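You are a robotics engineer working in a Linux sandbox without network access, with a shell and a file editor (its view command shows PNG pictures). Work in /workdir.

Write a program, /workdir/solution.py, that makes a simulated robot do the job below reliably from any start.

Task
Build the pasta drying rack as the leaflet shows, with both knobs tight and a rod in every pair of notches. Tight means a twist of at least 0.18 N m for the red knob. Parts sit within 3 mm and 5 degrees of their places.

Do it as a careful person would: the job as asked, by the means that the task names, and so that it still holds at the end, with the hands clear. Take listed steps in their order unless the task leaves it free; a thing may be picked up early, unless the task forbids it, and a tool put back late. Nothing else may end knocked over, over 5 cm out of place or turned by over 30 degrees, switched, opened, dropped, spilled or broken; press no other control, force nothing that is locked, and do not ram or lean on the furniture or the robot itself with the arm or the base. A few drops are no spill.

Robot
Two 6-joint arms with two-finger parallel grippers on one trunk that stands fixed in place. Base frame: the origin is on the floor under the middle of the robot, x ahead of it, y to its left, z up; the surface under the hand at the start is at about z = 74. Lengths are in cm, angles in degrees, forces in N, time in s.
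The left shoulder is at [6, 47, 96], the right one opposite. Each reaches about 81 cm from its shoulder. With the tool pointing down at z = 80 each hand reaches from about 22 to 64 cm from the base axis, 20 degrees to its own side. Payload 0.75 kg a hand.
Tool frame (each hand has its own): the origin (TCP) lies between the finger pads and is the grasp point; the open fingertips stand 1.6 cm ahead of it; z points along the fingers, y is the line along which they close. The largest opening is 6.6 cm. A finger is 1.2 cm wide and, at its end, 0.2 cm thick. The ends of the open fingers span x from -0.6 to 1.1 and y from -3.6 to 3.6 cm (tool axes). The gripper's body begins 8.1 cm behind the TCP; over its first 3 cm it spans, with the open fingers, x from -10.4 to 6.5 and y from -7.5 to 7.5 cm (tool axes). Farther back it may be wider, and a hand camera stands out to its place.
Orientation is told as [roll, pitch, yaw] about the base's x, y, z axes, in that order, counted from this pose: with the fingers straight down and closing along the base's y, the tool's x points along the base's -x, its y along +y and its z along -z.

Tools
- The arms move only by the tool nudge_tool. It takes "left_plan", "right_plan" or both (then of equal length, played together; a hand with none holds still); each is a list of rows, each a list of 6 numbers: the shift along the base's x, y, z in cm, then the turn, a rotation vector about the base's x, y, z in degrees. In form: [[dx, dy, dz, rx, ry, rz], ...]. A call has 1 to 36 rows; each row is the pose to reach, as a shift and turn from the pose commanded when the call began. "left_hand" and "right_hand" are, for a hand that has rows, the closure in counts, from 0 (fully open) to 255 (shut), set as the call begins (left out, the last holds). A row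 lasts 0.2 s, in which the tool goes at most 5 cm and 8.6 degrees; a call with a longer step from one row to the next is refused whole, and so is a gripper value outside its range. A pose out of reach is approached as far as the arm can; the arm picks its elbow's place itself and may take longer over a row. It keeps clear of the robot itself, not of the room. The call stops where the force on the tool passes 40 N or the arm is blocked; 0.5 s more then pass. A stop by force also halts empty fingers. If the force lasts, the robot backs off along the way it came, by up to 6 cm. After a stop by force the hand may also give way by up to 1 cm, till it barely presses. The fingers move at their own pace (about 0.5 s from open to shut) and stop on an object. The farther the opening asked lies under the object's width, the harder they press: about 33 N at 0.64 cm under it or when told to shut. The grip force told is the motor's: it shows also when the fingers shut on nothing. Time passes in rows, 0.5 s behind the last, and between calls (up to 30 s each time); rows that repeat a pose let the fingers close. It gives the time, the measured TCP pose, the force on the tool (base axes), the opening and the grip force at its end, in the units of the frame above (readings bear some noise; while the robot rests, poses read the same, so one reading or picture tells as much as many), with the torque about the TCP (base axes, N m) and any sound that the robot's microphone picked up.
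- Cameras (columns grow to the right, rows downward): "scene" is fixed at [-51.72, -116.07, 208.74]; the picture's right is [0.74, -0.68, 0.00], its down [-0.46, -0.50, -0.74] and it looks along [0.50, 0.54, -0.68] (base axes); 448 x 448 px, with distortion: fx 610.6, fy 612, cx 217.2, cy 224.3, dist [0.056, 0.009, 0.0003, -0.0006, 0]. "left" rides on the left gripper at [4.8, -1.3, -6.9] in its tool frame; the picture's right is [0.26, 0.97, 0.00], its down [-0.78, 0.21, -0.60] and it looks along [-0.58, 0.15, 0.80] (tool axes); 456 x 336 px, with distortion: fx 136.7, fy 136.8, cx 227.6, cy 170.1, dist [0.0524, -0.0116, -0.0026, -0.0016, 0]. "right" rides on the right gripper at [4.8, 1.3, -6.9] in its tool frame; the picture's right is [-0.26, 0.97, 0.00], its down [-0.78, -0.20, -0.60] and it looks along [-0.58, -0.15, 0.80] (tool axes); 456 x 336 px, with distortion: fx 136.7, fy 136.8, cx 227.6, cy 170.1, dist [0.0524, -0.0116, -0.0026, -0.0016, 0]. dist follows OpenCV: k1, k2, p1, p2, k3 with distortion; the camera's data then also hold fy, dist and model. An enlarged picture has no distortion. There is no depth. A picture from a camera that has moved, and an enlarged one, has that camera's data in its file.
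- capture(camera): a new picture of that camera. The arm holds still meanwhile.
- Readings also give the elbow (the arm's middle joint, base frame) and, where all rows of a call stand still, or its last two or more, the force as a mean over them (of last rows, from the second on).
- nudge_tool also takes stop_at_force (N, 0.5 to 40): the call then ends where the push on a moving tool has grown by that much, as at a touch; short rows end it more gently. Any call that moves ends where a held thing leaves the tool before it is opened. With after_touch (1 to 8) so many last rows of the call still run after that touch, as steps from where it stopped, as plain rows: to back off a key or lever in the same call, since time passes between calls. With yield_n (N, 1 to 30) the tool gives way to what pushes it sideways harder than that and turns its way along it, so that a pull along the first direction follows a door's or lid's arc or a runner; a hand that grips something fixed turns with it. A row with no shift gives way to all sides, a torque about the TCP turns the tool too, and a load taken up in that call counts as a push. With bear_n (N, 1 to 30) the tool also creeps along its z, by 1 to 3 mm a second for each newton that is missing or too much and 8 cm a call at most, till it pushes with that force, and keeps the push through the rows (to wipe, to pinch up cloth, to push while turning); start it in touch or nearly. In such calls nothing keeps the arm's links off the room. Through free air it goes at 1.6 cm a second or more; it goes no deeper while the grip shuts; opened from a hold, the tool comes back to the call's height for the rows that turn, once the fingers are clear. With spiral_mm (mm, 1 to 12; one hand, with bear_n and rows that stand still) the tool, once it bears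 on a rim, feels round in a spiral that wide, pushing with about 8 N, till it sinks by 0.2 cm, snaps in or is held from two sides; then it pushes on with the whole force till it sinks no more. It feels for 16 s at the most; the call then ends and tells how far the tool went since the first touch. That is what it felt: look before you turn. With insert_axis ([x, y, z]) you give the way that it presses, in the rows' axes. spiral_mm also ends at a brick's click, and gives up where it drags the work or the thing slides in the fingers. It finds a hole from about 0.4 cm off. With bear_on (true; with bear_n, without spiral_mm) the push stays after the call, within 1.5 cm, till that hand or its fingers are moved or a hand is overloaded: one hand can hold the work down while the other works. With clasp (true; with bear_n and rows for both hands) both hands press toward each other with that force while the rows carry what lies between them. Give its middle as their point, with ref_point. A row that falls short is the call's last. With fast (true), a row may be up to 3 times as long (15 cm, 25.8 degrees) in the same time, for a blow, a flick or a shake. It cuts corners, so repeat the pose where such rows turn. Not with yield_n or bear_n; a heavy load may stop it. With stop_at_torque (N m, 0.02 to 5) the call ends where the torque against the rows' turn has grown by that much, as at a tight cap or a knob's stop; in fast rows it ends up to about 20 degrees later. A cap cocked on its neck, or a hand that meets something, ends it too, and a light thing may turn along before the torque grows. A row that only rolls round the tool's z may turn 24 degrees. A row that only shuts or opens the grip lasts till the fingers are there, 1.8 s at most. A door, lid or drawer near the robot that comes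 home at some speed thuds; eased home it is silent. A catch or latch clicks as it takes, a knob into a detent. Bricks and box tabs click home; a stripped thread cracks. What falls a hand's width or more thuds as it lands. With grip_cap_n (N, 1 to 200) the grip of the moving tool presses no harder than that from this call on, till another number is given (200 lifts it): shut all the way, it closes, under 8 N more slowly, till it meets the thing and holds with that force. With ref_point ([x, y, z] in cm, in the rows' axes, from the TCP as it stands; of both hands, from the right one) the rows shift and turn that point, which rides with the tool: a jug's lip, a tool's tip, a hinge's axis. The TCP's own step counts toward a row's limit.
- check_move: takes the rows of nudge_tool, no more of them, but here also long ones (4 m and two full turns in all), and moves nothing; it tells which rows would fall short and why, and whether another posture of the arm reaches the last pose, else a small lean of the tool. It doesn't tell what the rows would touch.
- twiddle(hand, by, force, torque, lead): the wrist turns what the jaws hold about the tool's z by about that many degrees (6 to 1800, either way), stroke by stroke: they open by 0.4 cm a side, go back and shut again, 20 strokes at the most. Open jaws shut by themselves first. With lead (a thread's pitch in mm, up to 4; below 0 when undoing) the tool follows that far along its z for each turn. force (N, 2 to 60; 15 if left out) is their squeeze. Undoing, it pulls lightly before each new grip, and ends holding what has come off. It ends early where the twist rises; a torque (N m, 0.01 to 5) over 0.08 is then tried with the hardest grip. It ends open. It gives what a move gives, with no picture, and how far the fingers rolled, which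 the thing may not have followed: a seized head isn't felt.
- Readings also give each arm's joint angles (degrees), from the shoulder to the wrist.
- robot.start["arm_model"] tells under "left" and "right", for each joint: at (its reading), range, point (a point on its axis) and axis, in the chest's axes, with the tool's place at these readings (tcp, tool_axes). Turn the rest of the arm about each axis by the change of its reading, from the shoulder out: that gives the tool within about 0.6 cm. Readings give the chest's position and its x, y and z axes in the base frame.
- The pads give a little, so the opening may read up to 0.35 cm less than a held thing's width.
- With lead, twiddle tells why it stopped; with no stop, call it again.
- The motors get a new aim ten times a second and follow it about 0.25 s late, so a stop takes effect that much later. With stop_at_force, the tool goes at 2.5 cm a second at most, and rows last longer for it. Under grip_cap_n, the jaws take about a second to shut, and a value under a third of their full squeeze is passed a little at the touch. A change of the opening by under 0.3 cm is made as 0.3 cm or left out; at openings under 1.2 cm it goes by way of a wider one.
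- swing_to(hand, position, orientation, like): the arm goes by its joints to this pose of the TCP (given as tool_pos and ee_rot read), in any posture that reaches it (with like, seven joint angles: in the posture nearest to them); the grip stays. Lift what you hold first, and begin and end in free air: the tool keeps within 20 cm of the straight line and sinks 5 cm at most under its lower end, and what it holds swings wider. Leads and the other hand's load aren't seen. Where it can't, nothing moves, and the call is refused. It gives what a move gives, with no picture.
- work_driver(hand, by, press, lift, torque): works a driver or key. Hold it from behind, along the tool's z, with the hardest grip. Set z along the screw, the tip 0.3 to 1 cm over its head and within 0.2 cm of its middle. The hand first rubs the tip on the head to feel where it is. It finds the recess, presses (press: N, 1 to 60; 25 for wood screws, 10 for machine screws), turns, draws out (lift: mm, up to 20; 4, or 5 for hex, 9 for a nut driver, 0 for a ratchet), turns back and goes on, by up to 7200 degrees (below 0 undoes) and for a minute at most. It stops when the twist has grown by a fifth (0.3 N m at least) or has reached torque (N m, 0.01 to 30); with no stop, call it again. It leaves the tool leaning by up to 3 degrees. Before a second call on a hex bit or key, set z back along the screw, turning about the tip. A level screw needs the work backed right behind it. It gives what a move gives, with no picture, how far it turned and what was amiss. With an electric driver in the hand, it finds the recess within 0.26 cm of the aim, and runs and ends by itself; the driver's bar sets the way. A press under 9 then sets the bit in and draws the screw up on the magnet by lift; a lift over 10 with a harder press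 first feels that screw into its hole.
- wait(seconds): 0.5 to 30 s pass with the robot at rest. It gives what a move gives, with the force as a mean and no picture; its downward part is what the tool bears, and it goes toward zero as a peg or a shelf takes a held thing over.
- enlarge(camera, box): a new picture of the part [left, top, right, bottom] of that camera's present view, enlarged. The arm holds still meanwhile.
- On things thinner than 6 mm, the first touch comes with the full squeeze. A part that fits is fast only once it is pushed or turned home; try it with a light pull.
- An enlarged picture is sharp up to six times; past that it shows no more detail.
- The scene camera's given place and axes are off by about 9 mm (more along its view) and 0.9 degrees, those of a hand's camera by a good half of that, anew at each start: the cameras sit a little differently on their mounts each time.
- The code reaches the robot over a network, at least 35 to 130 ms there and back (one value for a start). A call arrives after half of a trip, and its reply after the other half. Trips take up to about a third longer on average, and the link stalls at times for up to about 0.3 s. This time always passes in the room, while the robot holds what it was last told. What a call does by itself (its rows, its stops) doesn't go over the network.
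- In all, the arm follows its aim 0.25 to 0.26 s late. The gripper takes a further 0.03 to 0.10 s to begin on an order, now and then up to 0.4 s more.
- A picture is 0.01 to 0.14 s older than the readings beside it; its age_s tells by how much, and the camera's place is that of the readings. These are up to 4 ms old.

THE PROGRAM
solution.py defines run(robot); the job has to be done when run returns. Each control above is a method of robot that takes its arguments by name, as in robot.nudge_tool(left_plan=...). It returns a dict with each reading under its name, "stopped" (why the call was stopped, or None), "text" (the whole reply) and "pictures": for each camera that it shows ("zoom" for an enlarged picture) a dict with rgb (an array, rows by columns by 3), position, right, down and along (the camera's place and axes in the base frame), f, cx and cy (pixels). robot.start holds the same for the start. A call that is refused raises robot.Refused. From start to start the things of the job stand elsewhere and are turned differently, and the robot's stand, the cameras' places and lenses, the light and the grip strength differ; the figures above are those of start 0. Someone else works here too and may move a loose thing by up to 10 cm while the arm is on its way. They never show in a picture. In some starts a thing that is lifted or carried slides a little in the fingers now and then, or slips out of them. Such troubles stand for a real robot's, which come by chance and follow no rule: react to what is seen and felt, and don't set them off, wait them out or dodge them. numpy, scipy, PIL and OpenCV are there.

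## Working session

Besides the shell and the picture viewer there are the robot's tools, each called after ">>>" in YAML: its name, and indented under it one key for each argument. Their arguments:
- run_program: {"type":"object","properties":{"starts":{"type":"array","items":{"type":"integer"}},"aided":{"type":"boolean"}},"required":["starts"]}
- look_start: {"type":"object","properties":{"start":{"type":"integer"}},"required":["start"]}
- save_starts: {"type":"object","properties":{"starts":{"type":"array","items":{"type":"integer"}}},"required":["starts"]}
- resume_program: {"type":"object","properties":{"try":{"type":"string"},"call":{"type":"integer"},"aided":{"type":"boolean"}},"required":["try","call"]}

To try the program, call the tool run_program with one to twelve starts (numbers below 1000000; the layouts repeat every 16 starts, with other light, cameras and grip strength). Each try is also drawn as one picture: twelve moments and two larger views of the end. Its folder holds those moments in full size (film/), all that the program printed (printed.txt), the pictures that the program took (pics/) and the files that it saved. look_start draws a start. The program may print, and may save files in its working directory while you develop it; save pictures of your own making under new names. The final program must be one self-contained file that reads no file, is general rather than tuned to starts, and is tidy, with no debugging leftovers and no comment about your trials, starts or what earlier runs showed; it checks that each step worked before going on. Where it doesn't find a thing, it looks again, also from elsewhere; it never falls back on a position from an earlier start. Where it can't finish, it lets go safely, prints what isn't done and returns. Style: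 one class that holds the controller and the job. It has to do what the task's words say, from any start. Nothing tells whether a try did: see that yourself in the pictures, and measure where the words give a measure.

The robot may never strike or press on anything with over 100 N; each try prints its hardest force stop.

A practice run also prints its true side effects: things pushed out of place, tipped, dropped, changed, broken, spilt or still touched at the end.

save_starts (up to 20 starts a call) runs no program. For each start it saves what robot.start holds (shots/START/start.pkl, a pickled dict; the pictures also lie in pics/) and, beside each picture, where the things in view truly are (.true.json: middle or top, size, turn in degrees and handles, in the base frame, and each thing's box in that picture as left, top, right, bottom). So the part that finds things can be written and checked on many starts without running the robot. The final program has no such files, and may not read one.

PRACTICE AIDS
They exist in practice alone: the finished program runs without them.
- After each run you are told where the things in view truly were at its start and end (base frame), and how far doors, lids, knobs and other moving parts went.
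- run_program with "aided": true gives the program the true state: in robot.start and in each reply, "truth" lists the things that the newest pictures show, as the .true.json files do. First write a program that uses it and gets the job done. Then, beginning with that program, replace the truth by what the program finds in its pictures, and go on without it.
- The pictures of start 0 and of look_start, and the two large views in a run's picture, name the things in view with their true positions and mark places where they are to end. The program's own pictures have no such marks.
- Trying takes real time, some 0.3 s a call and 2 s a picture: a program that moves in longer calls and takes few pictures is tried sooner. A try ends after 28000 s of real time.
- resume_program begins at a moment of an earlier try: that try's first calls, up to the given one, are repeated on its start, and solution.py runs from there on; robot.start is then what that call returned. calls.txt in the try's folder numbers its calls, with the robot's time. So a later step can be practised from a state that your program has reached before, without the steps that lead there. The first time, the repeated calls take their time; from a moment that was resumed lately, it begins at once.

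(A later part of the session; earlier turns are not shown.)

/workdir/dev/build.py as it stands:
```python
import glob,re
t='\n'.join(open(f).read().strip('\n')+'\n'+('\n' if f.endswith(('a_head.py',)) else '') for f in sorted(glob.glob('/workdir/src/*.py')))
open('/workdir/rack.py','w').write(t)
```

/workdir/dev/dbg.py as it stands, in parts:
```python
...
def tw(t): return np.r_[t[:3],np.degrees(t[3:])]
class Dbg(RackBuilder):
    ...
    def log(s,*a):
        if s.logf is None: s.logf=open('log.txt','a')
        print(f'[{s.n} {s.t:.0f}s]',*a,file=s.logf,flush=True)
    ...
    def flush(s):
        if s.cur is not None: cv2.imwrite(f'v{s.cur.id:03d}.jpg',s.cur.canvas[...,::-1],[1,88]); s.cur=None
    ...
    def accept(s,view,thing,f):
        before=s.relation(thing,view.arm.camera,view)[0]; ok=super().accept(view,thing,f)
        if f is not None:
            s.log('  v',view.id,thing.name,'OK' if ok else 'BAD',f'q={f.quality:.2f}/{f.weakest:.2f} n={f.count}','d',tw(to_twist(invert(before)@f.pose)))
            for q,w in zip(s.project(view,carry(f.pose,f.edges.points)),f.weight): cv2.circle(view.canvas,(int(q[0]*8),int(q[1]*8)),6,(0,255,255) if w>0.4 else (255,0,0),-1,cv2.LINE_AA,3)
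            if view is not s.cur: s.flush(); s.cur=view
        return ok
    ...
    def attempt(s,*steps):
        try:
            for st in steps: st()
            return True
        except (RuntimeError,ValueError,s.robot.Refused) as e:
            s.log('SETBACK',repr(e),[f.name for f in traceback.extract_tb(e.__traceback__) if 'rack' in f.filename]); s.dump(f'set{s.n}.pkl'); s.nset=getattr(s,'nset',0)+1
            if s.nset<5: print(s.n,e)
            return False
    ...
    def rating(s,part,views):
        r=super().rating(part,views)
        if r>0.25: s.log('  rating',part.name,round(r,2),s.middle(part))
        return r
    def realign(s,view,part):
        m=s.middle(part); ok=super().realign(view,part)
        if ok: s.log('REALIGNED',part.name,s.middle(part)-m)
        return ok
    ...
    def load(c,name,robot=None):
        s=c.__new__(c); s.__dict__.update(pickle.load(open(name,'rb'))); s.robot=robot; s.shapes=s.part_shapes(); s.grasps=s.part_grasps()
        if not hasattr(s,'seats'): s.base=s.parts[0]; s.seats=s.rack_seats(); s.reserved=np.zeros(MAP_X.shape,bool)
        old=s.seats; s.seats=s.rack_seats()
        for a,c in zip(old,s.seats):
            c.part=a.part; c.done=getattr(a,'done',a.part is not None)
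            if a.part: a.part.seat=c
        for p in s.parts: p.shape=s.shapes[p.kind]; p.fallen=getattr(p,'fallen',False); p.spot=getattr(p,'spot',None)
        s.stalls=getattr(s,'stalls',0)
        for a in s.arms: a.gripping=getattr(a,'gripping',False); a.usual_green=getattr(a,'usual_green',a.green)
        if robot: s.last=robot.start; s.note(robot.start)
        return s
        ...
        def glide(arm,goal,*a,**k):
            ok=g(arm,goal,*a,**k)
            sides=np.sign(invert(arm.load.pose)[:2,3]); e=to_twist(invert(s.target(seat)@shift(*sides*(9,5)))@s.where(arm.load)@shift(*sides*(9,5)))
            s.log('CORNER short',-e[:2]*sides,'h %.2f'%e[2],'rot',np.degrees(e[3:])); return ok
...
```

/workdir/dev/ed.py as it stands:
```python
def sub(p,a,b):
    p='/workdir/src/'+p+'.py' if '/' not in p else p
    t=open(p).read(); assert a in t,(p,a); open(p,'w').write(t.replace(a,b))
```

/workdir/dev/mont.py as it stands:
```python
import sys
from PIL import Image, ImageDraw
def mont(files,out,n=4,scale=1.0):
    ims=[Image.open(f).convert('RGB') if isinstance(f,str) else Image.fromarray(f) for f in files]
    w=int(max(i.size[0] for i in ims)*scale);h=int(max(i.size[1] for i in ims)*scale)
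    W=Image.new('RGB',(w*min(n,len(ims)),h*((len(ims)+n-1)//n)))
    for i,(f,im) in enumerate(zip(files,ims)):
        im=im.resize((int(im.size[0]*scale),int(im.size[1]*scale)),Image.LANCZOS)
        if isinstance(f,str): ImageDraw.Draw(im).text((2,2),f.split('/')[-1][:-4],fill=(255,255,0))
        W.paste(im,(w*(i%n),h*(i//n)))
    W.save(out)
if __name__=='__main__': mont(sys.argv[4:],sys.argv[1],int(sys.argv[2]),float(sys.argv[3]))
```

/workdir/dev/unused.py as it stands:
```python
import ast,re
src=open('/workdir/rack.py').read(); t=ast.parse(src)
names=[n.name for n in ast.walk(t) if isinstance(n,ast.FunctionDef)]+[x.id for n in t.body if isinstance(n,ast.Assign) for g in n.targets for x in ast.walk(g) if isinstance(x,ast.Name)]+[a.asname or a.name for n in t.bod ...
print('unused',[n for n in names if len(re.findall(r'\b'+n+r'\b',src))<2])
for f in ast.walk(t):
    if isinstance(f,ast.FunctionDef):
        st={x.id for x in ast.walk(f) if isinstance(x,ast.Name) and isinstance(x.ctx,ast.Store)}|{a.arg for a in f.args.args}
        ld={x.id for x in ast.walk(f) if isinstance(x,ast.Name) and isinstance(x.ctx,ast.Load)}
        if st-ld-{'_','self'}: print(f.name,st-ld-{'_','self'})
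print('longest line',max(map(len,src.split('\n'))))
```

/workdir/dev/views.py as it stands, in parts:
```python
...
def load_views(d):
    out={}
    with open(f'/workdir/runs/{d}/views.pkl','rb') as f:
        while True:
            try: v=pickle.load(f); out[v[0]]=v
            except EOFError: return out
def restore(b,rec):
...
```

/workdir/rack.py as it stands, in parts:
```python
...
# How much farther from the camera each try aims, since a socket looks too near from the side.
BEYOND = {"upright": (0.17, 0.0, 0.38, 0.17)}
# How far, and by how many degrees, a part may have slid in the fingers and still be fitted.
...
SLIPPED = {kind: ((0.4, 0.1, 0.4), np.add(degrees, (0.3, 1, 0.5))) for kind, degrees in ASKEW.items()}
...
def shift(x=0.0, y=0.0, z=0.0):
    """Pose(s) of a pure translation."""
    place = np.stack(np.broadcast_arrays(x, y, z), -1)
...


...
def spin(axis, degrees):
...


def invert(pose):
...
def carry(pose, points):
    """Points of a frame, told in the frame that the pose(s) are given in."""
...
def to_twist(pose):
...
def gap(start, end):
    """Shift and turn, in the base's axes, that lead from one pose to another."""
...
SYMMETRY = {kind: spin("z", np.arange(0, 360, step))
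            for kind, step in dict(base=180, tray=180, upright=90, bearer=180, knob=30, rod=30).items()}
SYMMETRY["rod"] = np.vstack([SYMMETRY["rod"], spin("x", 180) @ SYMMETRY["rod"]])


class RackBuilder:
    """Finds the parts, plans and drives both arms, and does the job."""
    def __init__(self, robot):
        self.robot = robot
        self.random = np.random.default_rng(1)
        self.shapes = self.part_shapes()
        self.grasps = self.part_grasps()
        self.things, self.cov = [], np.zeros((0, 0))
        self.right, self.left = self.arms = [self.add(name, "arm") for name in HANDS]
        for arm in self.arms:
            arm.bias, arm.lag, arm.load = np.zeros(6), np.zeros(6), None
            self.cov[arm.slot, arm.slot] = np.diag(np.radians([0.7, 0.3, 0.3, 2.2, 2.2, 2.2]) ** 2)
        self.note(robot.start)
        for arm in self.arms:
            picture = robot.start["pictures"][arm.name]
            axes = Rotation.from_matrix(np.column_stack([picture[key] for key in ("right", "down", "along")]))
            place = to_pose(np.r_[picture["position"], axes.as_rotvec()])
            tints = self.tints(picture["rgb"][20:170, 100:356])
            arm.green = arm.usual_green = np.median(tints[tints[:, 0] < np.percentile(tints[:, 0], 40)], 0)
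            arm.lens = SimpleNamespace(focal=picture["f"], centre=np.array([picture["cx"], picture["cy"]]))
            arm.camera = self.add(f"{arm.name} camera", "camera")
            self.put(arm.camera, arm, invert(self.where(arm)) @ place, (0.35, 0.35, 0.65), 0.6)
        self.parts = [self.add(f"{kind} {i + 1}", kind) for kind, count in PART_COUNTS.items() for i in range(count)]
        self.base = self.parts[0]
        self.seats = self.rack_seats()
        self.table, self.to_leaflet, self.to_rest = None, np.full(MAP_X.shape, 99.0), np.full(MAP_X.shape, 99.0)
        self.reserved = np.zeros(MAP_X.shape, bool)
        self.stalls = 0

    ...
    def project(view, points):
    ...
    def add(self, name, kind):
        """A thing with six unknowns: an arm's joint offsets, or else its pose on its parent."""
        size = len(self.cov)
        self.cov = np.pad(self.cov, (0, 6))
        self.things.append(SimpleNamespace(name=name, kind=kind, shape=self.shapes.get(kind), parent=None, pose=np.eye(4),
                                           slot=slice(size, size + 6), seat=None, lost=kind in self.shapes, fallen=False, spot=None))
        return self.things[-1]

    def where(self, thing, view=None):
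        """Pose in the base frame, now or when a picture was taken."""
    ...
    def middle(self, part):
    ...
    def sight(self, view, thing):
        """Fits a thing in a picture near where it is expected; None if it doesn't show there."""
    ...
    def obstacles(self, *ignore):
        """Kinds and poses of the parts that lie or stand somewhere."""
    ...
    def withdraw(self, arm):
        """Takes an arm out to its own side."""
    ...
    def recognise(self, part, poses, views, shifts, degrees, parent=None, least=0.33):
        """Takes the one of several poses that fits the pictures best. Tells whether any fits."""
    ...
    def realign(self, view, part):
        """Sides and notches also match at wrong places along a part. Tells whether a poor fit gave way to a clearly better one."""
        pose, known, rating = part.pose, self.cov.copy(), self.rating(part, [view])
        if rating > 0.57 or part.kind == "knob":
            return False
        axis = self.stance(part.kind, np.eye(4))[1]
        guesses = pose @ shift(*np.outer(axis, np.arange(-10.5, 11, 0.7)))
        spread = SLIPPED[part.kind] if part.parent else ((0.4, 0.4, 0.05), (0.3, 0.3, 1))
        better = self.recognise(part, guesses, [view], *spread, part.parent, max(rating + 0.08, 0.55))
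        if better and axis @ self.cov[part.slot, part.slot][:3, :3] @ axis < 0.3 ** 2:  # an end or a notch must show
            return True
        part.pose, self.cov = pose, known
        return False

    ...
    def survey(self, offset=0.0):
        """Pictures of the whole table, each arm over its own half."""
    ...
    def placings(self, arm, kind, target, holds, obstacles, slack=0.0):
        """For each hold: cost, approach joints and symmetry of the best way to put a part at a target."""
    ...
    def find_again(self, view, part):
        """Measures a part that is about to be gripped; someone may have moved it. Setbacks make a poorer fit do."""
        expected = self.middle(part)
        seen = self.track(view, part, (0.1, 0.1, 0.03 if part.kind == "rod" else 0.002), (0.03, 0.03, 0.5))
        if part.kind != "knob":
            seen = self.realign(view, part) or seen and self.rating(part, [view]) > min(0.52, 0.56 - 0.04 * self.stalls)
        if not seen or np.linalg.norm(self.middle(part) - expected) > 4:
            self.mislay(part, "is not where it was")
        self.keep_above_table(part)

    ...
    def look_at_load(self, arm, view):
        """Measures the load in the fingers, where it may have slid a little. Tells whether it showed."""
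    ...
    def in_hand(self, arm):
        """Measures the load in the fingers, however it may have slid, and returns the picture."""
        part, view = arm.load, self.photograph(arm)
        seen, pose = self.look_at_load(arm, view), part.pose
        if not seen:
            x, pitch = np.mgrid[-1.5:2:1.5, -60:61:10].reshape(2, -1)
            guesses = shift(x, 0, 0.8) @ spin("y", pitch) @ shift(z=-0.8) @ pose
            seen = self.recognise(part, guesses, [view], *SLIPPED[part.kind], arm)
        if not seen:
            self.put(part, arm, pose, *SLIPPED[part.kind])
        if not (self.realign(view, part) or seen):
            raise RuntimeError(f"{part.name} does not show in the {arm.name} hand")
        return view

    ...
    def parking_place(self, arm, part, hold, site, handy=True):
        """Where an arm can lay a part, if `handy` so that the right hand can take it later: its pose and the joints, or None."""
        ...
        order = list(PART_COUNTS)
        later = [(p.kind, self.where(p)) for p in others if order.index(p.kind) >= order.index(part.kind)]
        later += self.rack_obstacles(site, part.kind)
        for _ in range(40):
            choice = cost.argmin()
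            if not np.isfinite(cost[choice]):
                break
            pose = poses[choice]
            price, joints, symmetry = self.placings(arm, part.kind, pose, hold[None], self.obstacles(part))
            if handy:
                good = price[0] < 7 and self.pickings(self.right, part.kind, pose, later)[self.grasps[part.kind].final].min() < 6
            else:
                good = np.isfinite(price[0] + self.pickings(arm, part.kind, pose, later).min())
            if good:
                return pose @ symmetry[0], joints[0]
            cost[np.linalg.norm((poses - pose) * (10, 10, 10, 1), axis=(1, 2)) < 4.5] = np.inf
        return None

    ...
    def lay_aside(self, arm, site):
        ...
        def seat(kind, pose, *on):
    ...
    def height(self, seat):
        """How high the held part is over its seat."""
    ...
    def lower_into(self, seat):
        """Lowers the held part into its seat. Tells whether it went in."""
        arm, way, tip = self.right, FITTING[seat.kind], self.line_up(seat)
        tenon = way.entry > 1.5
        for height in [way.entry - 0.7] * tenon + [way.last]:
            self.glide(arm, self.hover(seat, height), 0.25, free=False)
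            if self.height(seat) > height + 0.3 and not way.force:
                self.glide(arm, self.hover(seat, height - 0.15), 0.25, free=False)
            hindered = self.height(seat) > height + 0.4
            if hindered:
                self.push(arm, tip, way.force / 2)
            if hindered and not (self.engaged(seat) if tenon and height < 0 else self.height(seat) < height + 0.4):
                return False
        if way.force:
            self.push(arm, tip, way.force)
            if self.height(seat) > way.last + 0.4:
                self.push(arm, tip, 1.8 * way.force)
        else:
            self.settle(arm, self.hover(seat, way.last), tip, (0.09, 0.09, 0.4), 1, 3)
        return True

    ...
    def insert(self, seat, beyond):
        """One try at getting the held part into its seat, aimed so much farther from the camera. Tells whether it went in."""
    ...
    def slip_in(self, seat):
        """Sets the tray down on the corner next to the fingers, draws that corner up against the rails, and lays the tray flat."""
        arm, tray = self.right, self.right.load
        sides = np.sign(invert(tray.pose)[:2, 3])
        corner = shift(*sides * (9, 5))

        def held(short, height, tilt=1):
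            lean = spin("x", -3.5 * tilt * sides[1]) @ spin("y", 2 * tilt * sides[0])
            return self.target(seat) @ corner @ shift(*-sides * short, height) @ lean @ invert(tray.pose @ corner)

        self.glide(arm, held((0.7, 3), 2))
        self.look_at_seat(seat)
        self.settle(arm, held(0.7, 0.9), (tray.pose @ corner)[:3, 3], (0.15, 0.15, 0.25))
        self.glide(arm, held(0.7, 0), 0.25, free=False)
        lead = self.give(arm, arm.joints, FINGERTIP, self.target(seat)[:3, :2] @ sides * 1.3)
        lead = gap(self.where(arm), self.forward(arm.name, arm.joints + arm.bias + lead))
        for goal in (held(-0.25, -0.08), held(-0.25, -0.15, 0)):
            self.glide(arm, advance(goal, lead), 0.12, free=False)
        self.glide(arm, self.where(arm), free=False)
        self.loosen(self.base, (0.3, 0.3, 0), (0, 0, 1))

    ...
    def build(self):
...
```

```bash
cd /workdir/dev; cat > /tmp/e.py <<'E'
from ed import sub
sub('a_head','''SYMMETRY["rod"] = np.vstack([SYMMETRY["rod"], spin("x", 180) @ SYMMETRY["rod"]])
''','''SYMMETRY["rod"] = np.vstack([SYMMETRY["rod"], spin("x", 180) @ SYMMETRY["rod"]])
# The ways in which a load can shift and pivot between the pads, in the tool's frame.
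PIVOTS = np.array([shift(x, 0, 0.8) @ spin("y", pitch) @ shift(z=-0.8) for x in (-1.5, 0, 1.5) for pitch in range(-60, 61, 10)])
''')
sub('a_head','''BEYOND = {"upright": (0.17, 0.0, 0.38, 0.17)}''','''BEYOND = {"upright": (0.17, 0.0, 0.38, 0.17), "bearer": (0.0, 0.12, 0.0, -0.12)}''')
sub('i_grasp','''        seen, pose = self.look_at_load(arm, view), part.pose
        if not seen:
            x, pitch = np.mgrid[-1.5:2:1.5, -60:61:10].reshape(2, -1)
            guesses = shift(x, 0, 0.8) @ spin("y", pitch) @ shift(z=-0.8) @ pose
            seen = self.recognise(part, guesses, [view], *SLIPPED[part.kind], arm)
''','''        seen, pose = self.look_at_load(arm, view), part.pose
        seen = seen or self.recognise(part, PIVOTS @ pose, [view], *SLIPPED[part.kind], arm)
''')
sub('h_survey','''        spread = SLIPPED[part.kind] if part.parent else ((0.4, 0.4, 0.05), (0.3, 0.3, 1))
''','''        spread = (0.4, 0.4, 0.05), (0.3, 0.3, 1)
        if part.parent:
            guesses, spread = np.vstack([guesses, PIVOTS @ pose]), SLIPPED[part.kind]
''')
sub('i_grasp','''someone may have moved it. Setbacks make a poorer fit do."""''','''someone may have moved it. Each miss makes a poorer fit do."""''')
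sub('i_grasp','''> min(0.52, 0.56 - 0.04 * self.stalls)
        if not seen or np.linalg.norm(self.middle(part) - expected) > 4:
''','''> 0.52 - 0.1 * part.misses
        if not seen or np.linalg.norm(self.middle(part) - expected) > 4:
            part.misses += 1
''')
sub('e_state','''        self.things.append(SimpleNamespace(name=name, kind=kind, shape=self.shapes.get(kind), parent=None, pose=np.eye(4),
                                           slot=slice(size, size + 6), seat=None, lost=kind in self.shapes, fallen=False, spot=None))''',
'''        self.things.append(SimpleNamespace(name=name, kind=kind, shape=self.shapes.get(kind), slot=slice(size, size + 6),
                                           parent=None, pose=np.eye(4), seat=None, spot=None,
                                           lost=kind in self.shapes, fallen=False, misses=0))''')
sub('i_grasp','''            price, joints, symmetry = self.placings(arm, part.kind, pose, hold[None], self.obstacles(part))
''','''            spare = 0 if handy else 0.6  # at a pinch the fingertips may touch down first
            price, joints, symmetry = self.placings(arm, part.kind, shift(z=spare) @ pose, hold[None], self.obstacles(part))
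''')
sub('k_job','''            hindered = self.height(seat) > height + 0.4
            if hindered:
''','''            hindered = self.height(seat) > height + 0.4
            if hindered and height > 0 and seat.kind == "bearer":  # on top of the tenon, a push would only tip it
                return False
            if hindered:
''')
sub('k_job','''        self.glide(arm, held(0.7, 0), 0.25, free=False)
''','''        self.glide(arm, held(0.7, 0), 0.25, free=False)
        high = np.clip(gap(held(0.7, 0), self.where(arm))[2], 0, 0.3)  # sticking joints leave the corner up
        if high > 0.1:
            self.glide(arm, held(0.7, -high), 0.25, free=False)
''')
sub('k_job','''        for goal in (held(-0.25, -0.08), held(-0.25, -0.15, 0)):''','''        for goal in (held(-0.25, -0.08 - high), held(-0.25, -0.15 - high, 0)):''')
sub('k_job','''        for arm in self.arms:
            self.withdraw(arm)
        views = self.survey(''','''        for arm in self.arms:
            self.withdraw(arm)
            if arm.load and not self.attempt(lambda: self.in_hand(arm)):  # it may hang low or hide the view
                self.attempt(lambda: self.lay_aside(arm, self.where(self.base)))
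        views = self.survey(''')
sub('/workdir/dev/dbg.py',"p.spot=getattr(p,'spot',None)","p.spot=getattr(p,'spot',None); p.misses=getattr(p,'misses',0)")
E
PYTHONPATH=.:$PYTHONPATH python3 /tmp/e.py && python3 build.py && cat > /tmp/e.py <<'E'
from views import *
import time
d='057_start200'; b=Dbg.load(f'/workdir/runs/{d}/stock351.pkl'); b.log=lambda *a:None
part=b.right.load
for handy in (True,False):
    r=b.parking_place(b.right,part,invert(part.pose),b.where(b.base),handy); print(r and r[0][:3,3])
V=load_views(d)
v=restore(b,V[69]); b.photograph=lambda arm:v; b.log=lambda *a:None; p0=b.right.load.pose; t=time.time(); b.in_hand(b.right); print(time.time()-t,tw(to_twist(b.right.load.pose@invert(p0))))
E
PYTHONPATH=.:$PYTHONPATH python3 /tmp/e.py
```

```text
None
[ 34. -19.  74.]
6.094943046569824 [-0.42  0.01  0.04  0.19 25.04  0.21]
```

```bash
cd /workdir/dev; cat > /tmp/e.py <<'E'
from views import *
import glob,sys,os
ds=sorted(x.split('/')[3] for x in glob.glob('/workdir/runs/05[357]*/views.pkl'))[int(sys.argv[1])::2]
for d in ds:
    V=load_views(d); b=Dbg.load(f'/workdir/runs/{d}/stock.pkl'); b.log=lambda *a:None; n=m=0
    for vid,rec in V.items():
        if not any(s[1]==rec[1] and t.kind in('bearer','upright','tray','rod') for t,s in zip(b.things,rec[8])): continue
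        v=restore(b,rec); part=v.arm.load
        if part.kind=='rod' and vid%3: continue
        if not b.look_at_load(v.arm,v): continue
        r=RackBuilder.rating(b,part,[v]); n+=1
        if r>0.57: continue
        p0=part.pose; m+=1
        if b.realign(v,part): print(d,vid,part.name,round(r,2),'->',round(RackBuilder.rating(b,part,[v]),2),tw(to_twist(part.pose@invert(p0))),flush=True)
    print(d,n,m,flush=True)
E
(PYTHONPATH=.:$PYTHONPATH timeout 560 python3 /tmp/e.py 0 > /tmp/o0 2>&1 & PYTHONPATH=.:$PYTHONPATH timeout 560 python3 /tmp/e.py 1 > /tmp/o1 2>&1; wait); cat /tmp/o0 /tmp/o1
```

```text
053_start69 2 0
055_start72 210 rod 4 0.55 -> 0.68 [ 0.42 -0.    0.06 -0.38 -1.55  0.21]
055_start72 32 1
055_start75 68 bearer 1 0.35 -> 0.64 [-7.35 -0.   -0.18  0.22  6.01 -0.  ]
055_start75 75 bearer 1 0.35 -> 0.53 [ 9.16  0.01 -1.4   0.09 -7.55  0.25]
055_start75 81 bearer 1 0.47 -> 0.63 [-5.58 -0.    0.54  0.24 -3.22 -0.01]
055_start75 87 bearer 1 0.27 -> 0.66 [ 5.39 -0.06  0.15  0.48 -0.36 -0.16]
055_start75 106 bearer 1 0.27 -> 0.64 [ 5.4   0.02  0.24  0.27 -1.34 -0.  ]
055_start75 107 bearer 1 0.25 -> 0.62 [ 5.38  0.01  0.18  0.57 -0.28 -0.09]
055_start75 112 bearer 1 0.41 -> 0.65 [ 5.35  0.02  0.37  0.54  0.71 -0.03]
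055_start75 113 bearer 1 0.32 -> 0.59 [ 5.4   0.01  0.52  0.38 -1.95 -0.12]
055_start75 115 bearer 1 0.4 -> 0.66 [ 5.37  0.01  0.43  0.57  0.06 -0.15]
055_start75 116 bearer 1 0.33 -> 0.57 [ 5.4   0.01  0.52  0.54 -1.98 -0.13]
055_start75 118 bearer 1 0.37 -> 0.66 [ 5.33  0.02  0.41  0.56  1.5  -0.03]
055_start75 119 bearer 1 0.32 -> 0.65 [ 5.4   0.01  0.53  0.52 -2.15 -0.12]
055_start75 124 bearer 1 0.4 -> 0.62 [-5.75  0.04 -0.21 -0.05 -1.68 -0.11]
055_start75 125 bearer 1 0.49 -> 0.63 [-5.79  0.03 -0.2  -0.08 -1.48 -0.07]
055_start75 126 bearer 1 0.44 -> 0.61 [-5.77  0.03 -0.19 -0.09 -1.44 -0.09]
055_start75 131 bearer 1 0.46 -> 0.65 [-5.78  0.03 -0.2  -0.08 -1.2  -0.07]
055_start75 132 bearer 1 0.44 -> 0.6 [-5.79  0.03 -0.17 -0.1  -1.4  -0.06]
055_start75 133 bearer 1 0.46 -> 0.59 [-5.78  0.03 -0.19 -0.07 -1.27 -0.07]
055_start75 134 bearer 1 0.44 -> 0.64 [-5.78  0.03 -0.2  -0.03 -1.26 -0.07]
055_start75 135 bearer 1 0.44 -> 0.62 [-5.78  0.03 -0.21  0.03 -1.17 -0.06]
055_start75 136 bearer 1 0.41 -> 0.55 [-5.78  0.03 -0.19 -0.14 -1.31 -0.05]
055_start75 137 bearer 1 0.43 -> 0.63 [-5.77  0.03 -0.21  0.07 -1.62 -0.07]
055_start75 138 bearer 1 0.45 -> 0.64 [-5.77  0.03 -0.19  0.02 -1.4  -0.05]
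055_start75 139 bearer 1 0.48 -> 0.62 [-5.78  0.04 -0.18  0.04 -1.29 -0.09]
055_start75 148 bearer 1 0.35 -> 0.64 [-5.57 -0.02 -1.09  1.97 -6.77  0.11]
055_start75 151 bearer 1 0.29 -> 0.63 [-5.56 -0.03 -1.11  1.85 -6.62  0.23]
055_start75 155 bearer 1 0.36 -> 0.64 [-5.76 -0.01 -0.89  1.85 -7.27  0.12]
055_start75 165 bearer 1 0.29 -> 0.6 [-5.57 -0.01 -1.11  1.82 -6.69  0.19]
055_start75 168 bearer 1 0.33 -> 0.63 [-5.57 -0.01 -1.1   1.76 -6.56  0.18]
055_start75 171 bearer 1 0.32 -> 0.62 [-5.56 -0.02 -1.09  1.96 -6.83  0.23]
055_start75 172 bearer 1 0.34 -> 0.64 [-5.75 -0.   -0.89  1.89 -7.39  0.13]
055_start75 62 48
055_start77 34 2
057_start201 60 upright 2 0.52 -> 0.6 [-0.09  0.02 -0.03 -0.41  2.31  0.04]
057_start201 61 upright 2 0.53 -> 0.66 [-0.16  0.   -0.09 -0.02  0.33  0.09]
057_start201 34 2
057_start203 57 upright 2 0.5 -> 0.64 [-0.08  0.02  0.01 -0.06  1.86 -0.01]
057_start203 33 2
057_start205 34 0
057_start207 33 1
057_start213 47 upright 2 0.46 -> 0.61 [-0.14 -0.11  0.26 -0.46  4.26  1.41]
057_start213 39 6
057_start87 35 0
055_start69 37 tray 1 0.57 -> 0.67 [ 0.18 -0.01  0.01 -0.13 -0.05  0.09]
055_start69 33 5
055_start73 45 bearer 1 0.55 -> 0.62 [ 0.01 -0.02  0.08  0.22 -1.24 -0.58]
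055_start73 39 5
055_start76 120 rod 6 0.49 -> 0.66 [ 0.34 -0.02 -0.08  0.08 -0.34  0.04]
055_start76 33 3
057_start200 55 upright 2 0.5 -> 0.67 [-0.09  0.02  0.01 -0.16  2.63  0.14]
057_start200 56 upright 2 0.55 -> 0.64 [-0.11 -0.01 -0.02  0.37 -1.04  0.08]
057_start200 56 9
057_start202 31 0
057_start204 47 upright 1 0.49 -> 0.59 [ 1.79  0.01  0.62 -0.06 -0.07  0.09]
057_start204 34 2
057_start206 31 tray 1 0.5 -> 0.59 [  0.3   -0.05  -0.16  -1.13 -10.77   0.02]
057_start206 116 upright 1 0.54 -> 0.63 [-0.04 -0.    0.01  0.12 -0.88 -0.  ]
057_start206 122 upright 2 0.52 -> 0.63 [-0.07 -0.01  0.05  0.16 -0.38  0.07]
057_start206 133 bearer 1 0.52 -> 0.53 [ 0.   -0.    0.   -0.09 -0.02  0.05]
057_start206 204 rod 7 0.55 -> 0.66 [-0.47  0.04 -0.24 -0.01 -0.1  -0.05]
057_start206 255 rod 2 0.49 -> 0.59 [-0.05 -0.02  0.14  0.93  3.03  0.41]
057_start206 43 8
057_start208 35 1
057_start85 33 2
```

```bash
cd /workdir/dev; cat > /tmp/e.py <<'E'
from views import *
from mont import mont
ims=[]
def draw(b,v,part):
    f=b.sight(v,part); im=cv2.resize(v.canvas,None,fx=1.4,fy=1.4,interpolation=cv2.INTER_CUBIC)
    for q,w in zip(b.project(v,carry(f.pose,f.edges.points)),f.weight): cv2.circle(im,(int((q[0]+.5)*8*1.4),int((q[1]+.5)*8*1.4)),7,(0,255,255) if w>0.4 else (255,0,0),-1,cv2.LINE_AA,3)
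    cv2.putText(im,f'{f.quality:.2f}/{f.weakest:.2f} n={f.count}',(3,14),0,0.5,(255,255,0)); return im
for d,vid in (('057_start204',47),('057_start206',31)):
    V=load_views(d); b=Dbg.load(f'/workdir/runs/{d}/stock.pkl'); b.log=lambda *a:None
    v=restore(b,V[vid]); part=v.arm.load; c=v.canvas.copy(); b.look_at_load(v.arm,v); v.canvas=c.copy(); ims.append(draw(b,v,part)); print(tw(to_twist(part.pose)))
    b.realign(v,part); v.canvas=c.copy(); ims.append(draw(b,v,part)); print(tw(to_twist(part.pose)))
    for k in (1,2,3):
        restore(b,V[vid+k]); print(' later',tw(to_twist(part.pose)))
mont(ims,'/tmp/m.png',2)
E
PYTHONPATH=.:$PYTHONPATH python3 /tmp/e.py; grep -n " v 4[6-9] up\|v 50 up\|LOWERED up\|REALIGNED" ../runs/057_start204/log.txt | sed 's/  */ /g' | head -20
```

```text
[   4.02   -0.03    2.07 -147.93   -0.02  102.4 ]
[   5.81   -0.01    2.69  148.05    0.08 -102.36]
 later [   4.02   -0.03    2.08 -147.94   -0.01  102.4 ]
 later [   4.03   -0.02    2.06  147.65   -0.21 -102.8 ]
 later [   3.92   -0.      1.79  144.25   -0.   -107.01]
[ -3.5    4.83   2.27  -0.1  178.81   1.36]
[ -3.56   4.81   1.31  -0.26 168.04  -0.4 ]
 later [  -3.51    4.83    2.27 -179.06   -0.1    -2.28]
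 later [-0.  -0.   2.6  0.   0.   0. ]
 later [ 1.37  0.71  2.93 -0.65  0.36 -0.35]
306:[131 153s] v 46 upright 1 OK q=0.83/0.63 n=142 d [-0.05 -0.03 -0.01 -0.17 0.32 -0.17]
310:[136 161s] v 47 upright 1 OK q=0.71/0.24 n=120 d [ 0.02 -0.01 0.04 -0.12 0.08 0.12]
338:[136 161s] v 47 upright 1 OK q=0.74/0.50 n=100 d [-0.03 -0.01 0. -0.05 0.28 -0.01]
343:[138 165s] v 48 upright 1 OK q=0.79/0.26 n=112 d [ 0.05 -0.02 0.02 -0.13 -0.24 0.25]
377:[142 171s] LOWERED upright False [ 0.21 0.56 1.84 0.99 -0.78 0.39] radial [0.63 0.1 ]
380:[145 173s] v 49 upright 1 OK q=0.81/0.57 n=119 d [ 0.28 -0.04 0.23 -0.35 -3.12 0.13]
387:[148 176s] v 50 upright 1 OK q=0.80/0.46 n=122 d [ 0.06 -0.02 0.03 -0.1 -0.09 0.17]
397:[154 182s] LOWERED upright True [-0.01 0.08 -0.11 -0.27 -0.09 0.16] radial [0.06 0.04]
443:[177 211s] LOWERED upright True [ 0.28 0.02 -0.13 0.55 0.12 -0.75] radial [0.22 0.18]
```

View /tmp/m.png

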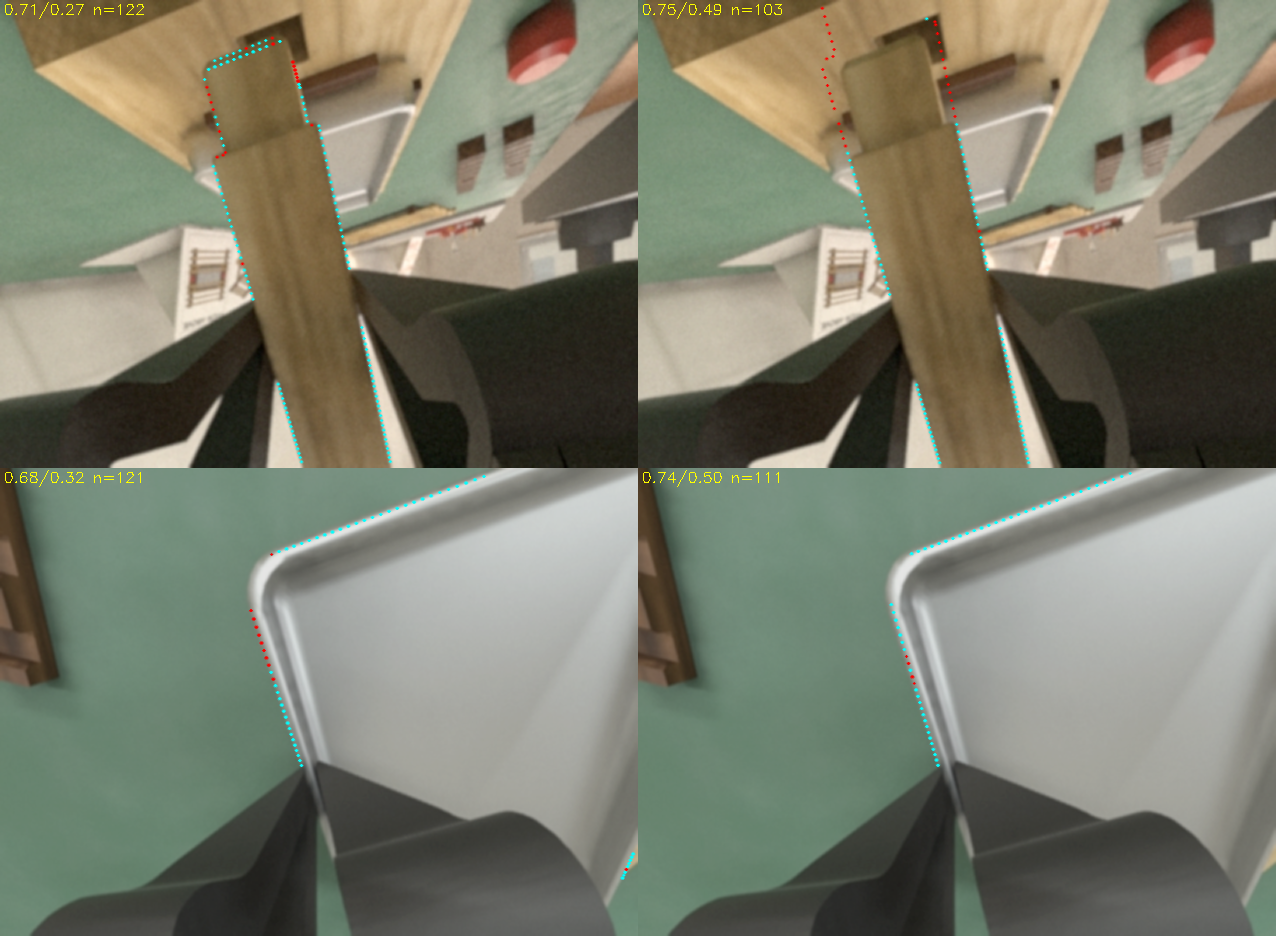

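```bash
cd /workdir/dev; cat > /tmp/e2.py <<'E'
from ed import sub
sub('h_survey','''        spread = (0.4, 0.4, 0.05), (0.3, 0.3, 1)
        if part.parent:
            guesses, spread = np.vstack([guesses, PIVOTS @ pose]), SLIPPED[part.kind]
''','''        if part.parent and rating < 0.4:
            guesses = np.vstack([guesses, PIVOTS @ pose])
        spread = SLIPPED[part.kind] if part.parent else ((0.4, 0.4, 0.05), (0.3, 0.3, 1))
''')
sub('h_survey','max(rating + 0.08, 0.55)','max(rating + 0.12, 0.55)')
E
PYTHONPATH=.:$PYTHONPATH python3 /tmp/e2.py && python3 build.py && python3 unused.py; python3 mock.py 027_start17 036_start38 2>&1 | tail -8
cat > /workdir/solution.py <<'E'
import sys; sys.path.insert(0,'/workdir/dev')
from dbg import *
class Stop(BaseException): pass
class T(Dbg):
    def fill(s,seat):
        if seat.kind!='tray': raise Stop
        super().fill(seat)
def run(robot):
    b=T(robot)
    try: b.build()
    except Stop: print('tray in')
    except Exception: b.log(traceback.format_exc()); print('EXC')
    b.flush()
E
```

```text
unused ['run', '__init__']
longest line 142
027_start17 ok cpu 23s sim 509s calls 499 pics 162 grasps 28 lays 4 slides 1
036_start38 ok cpu 17s sim 496s calls 502 pics 164 grasps 28 lays 4 slides 1
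```

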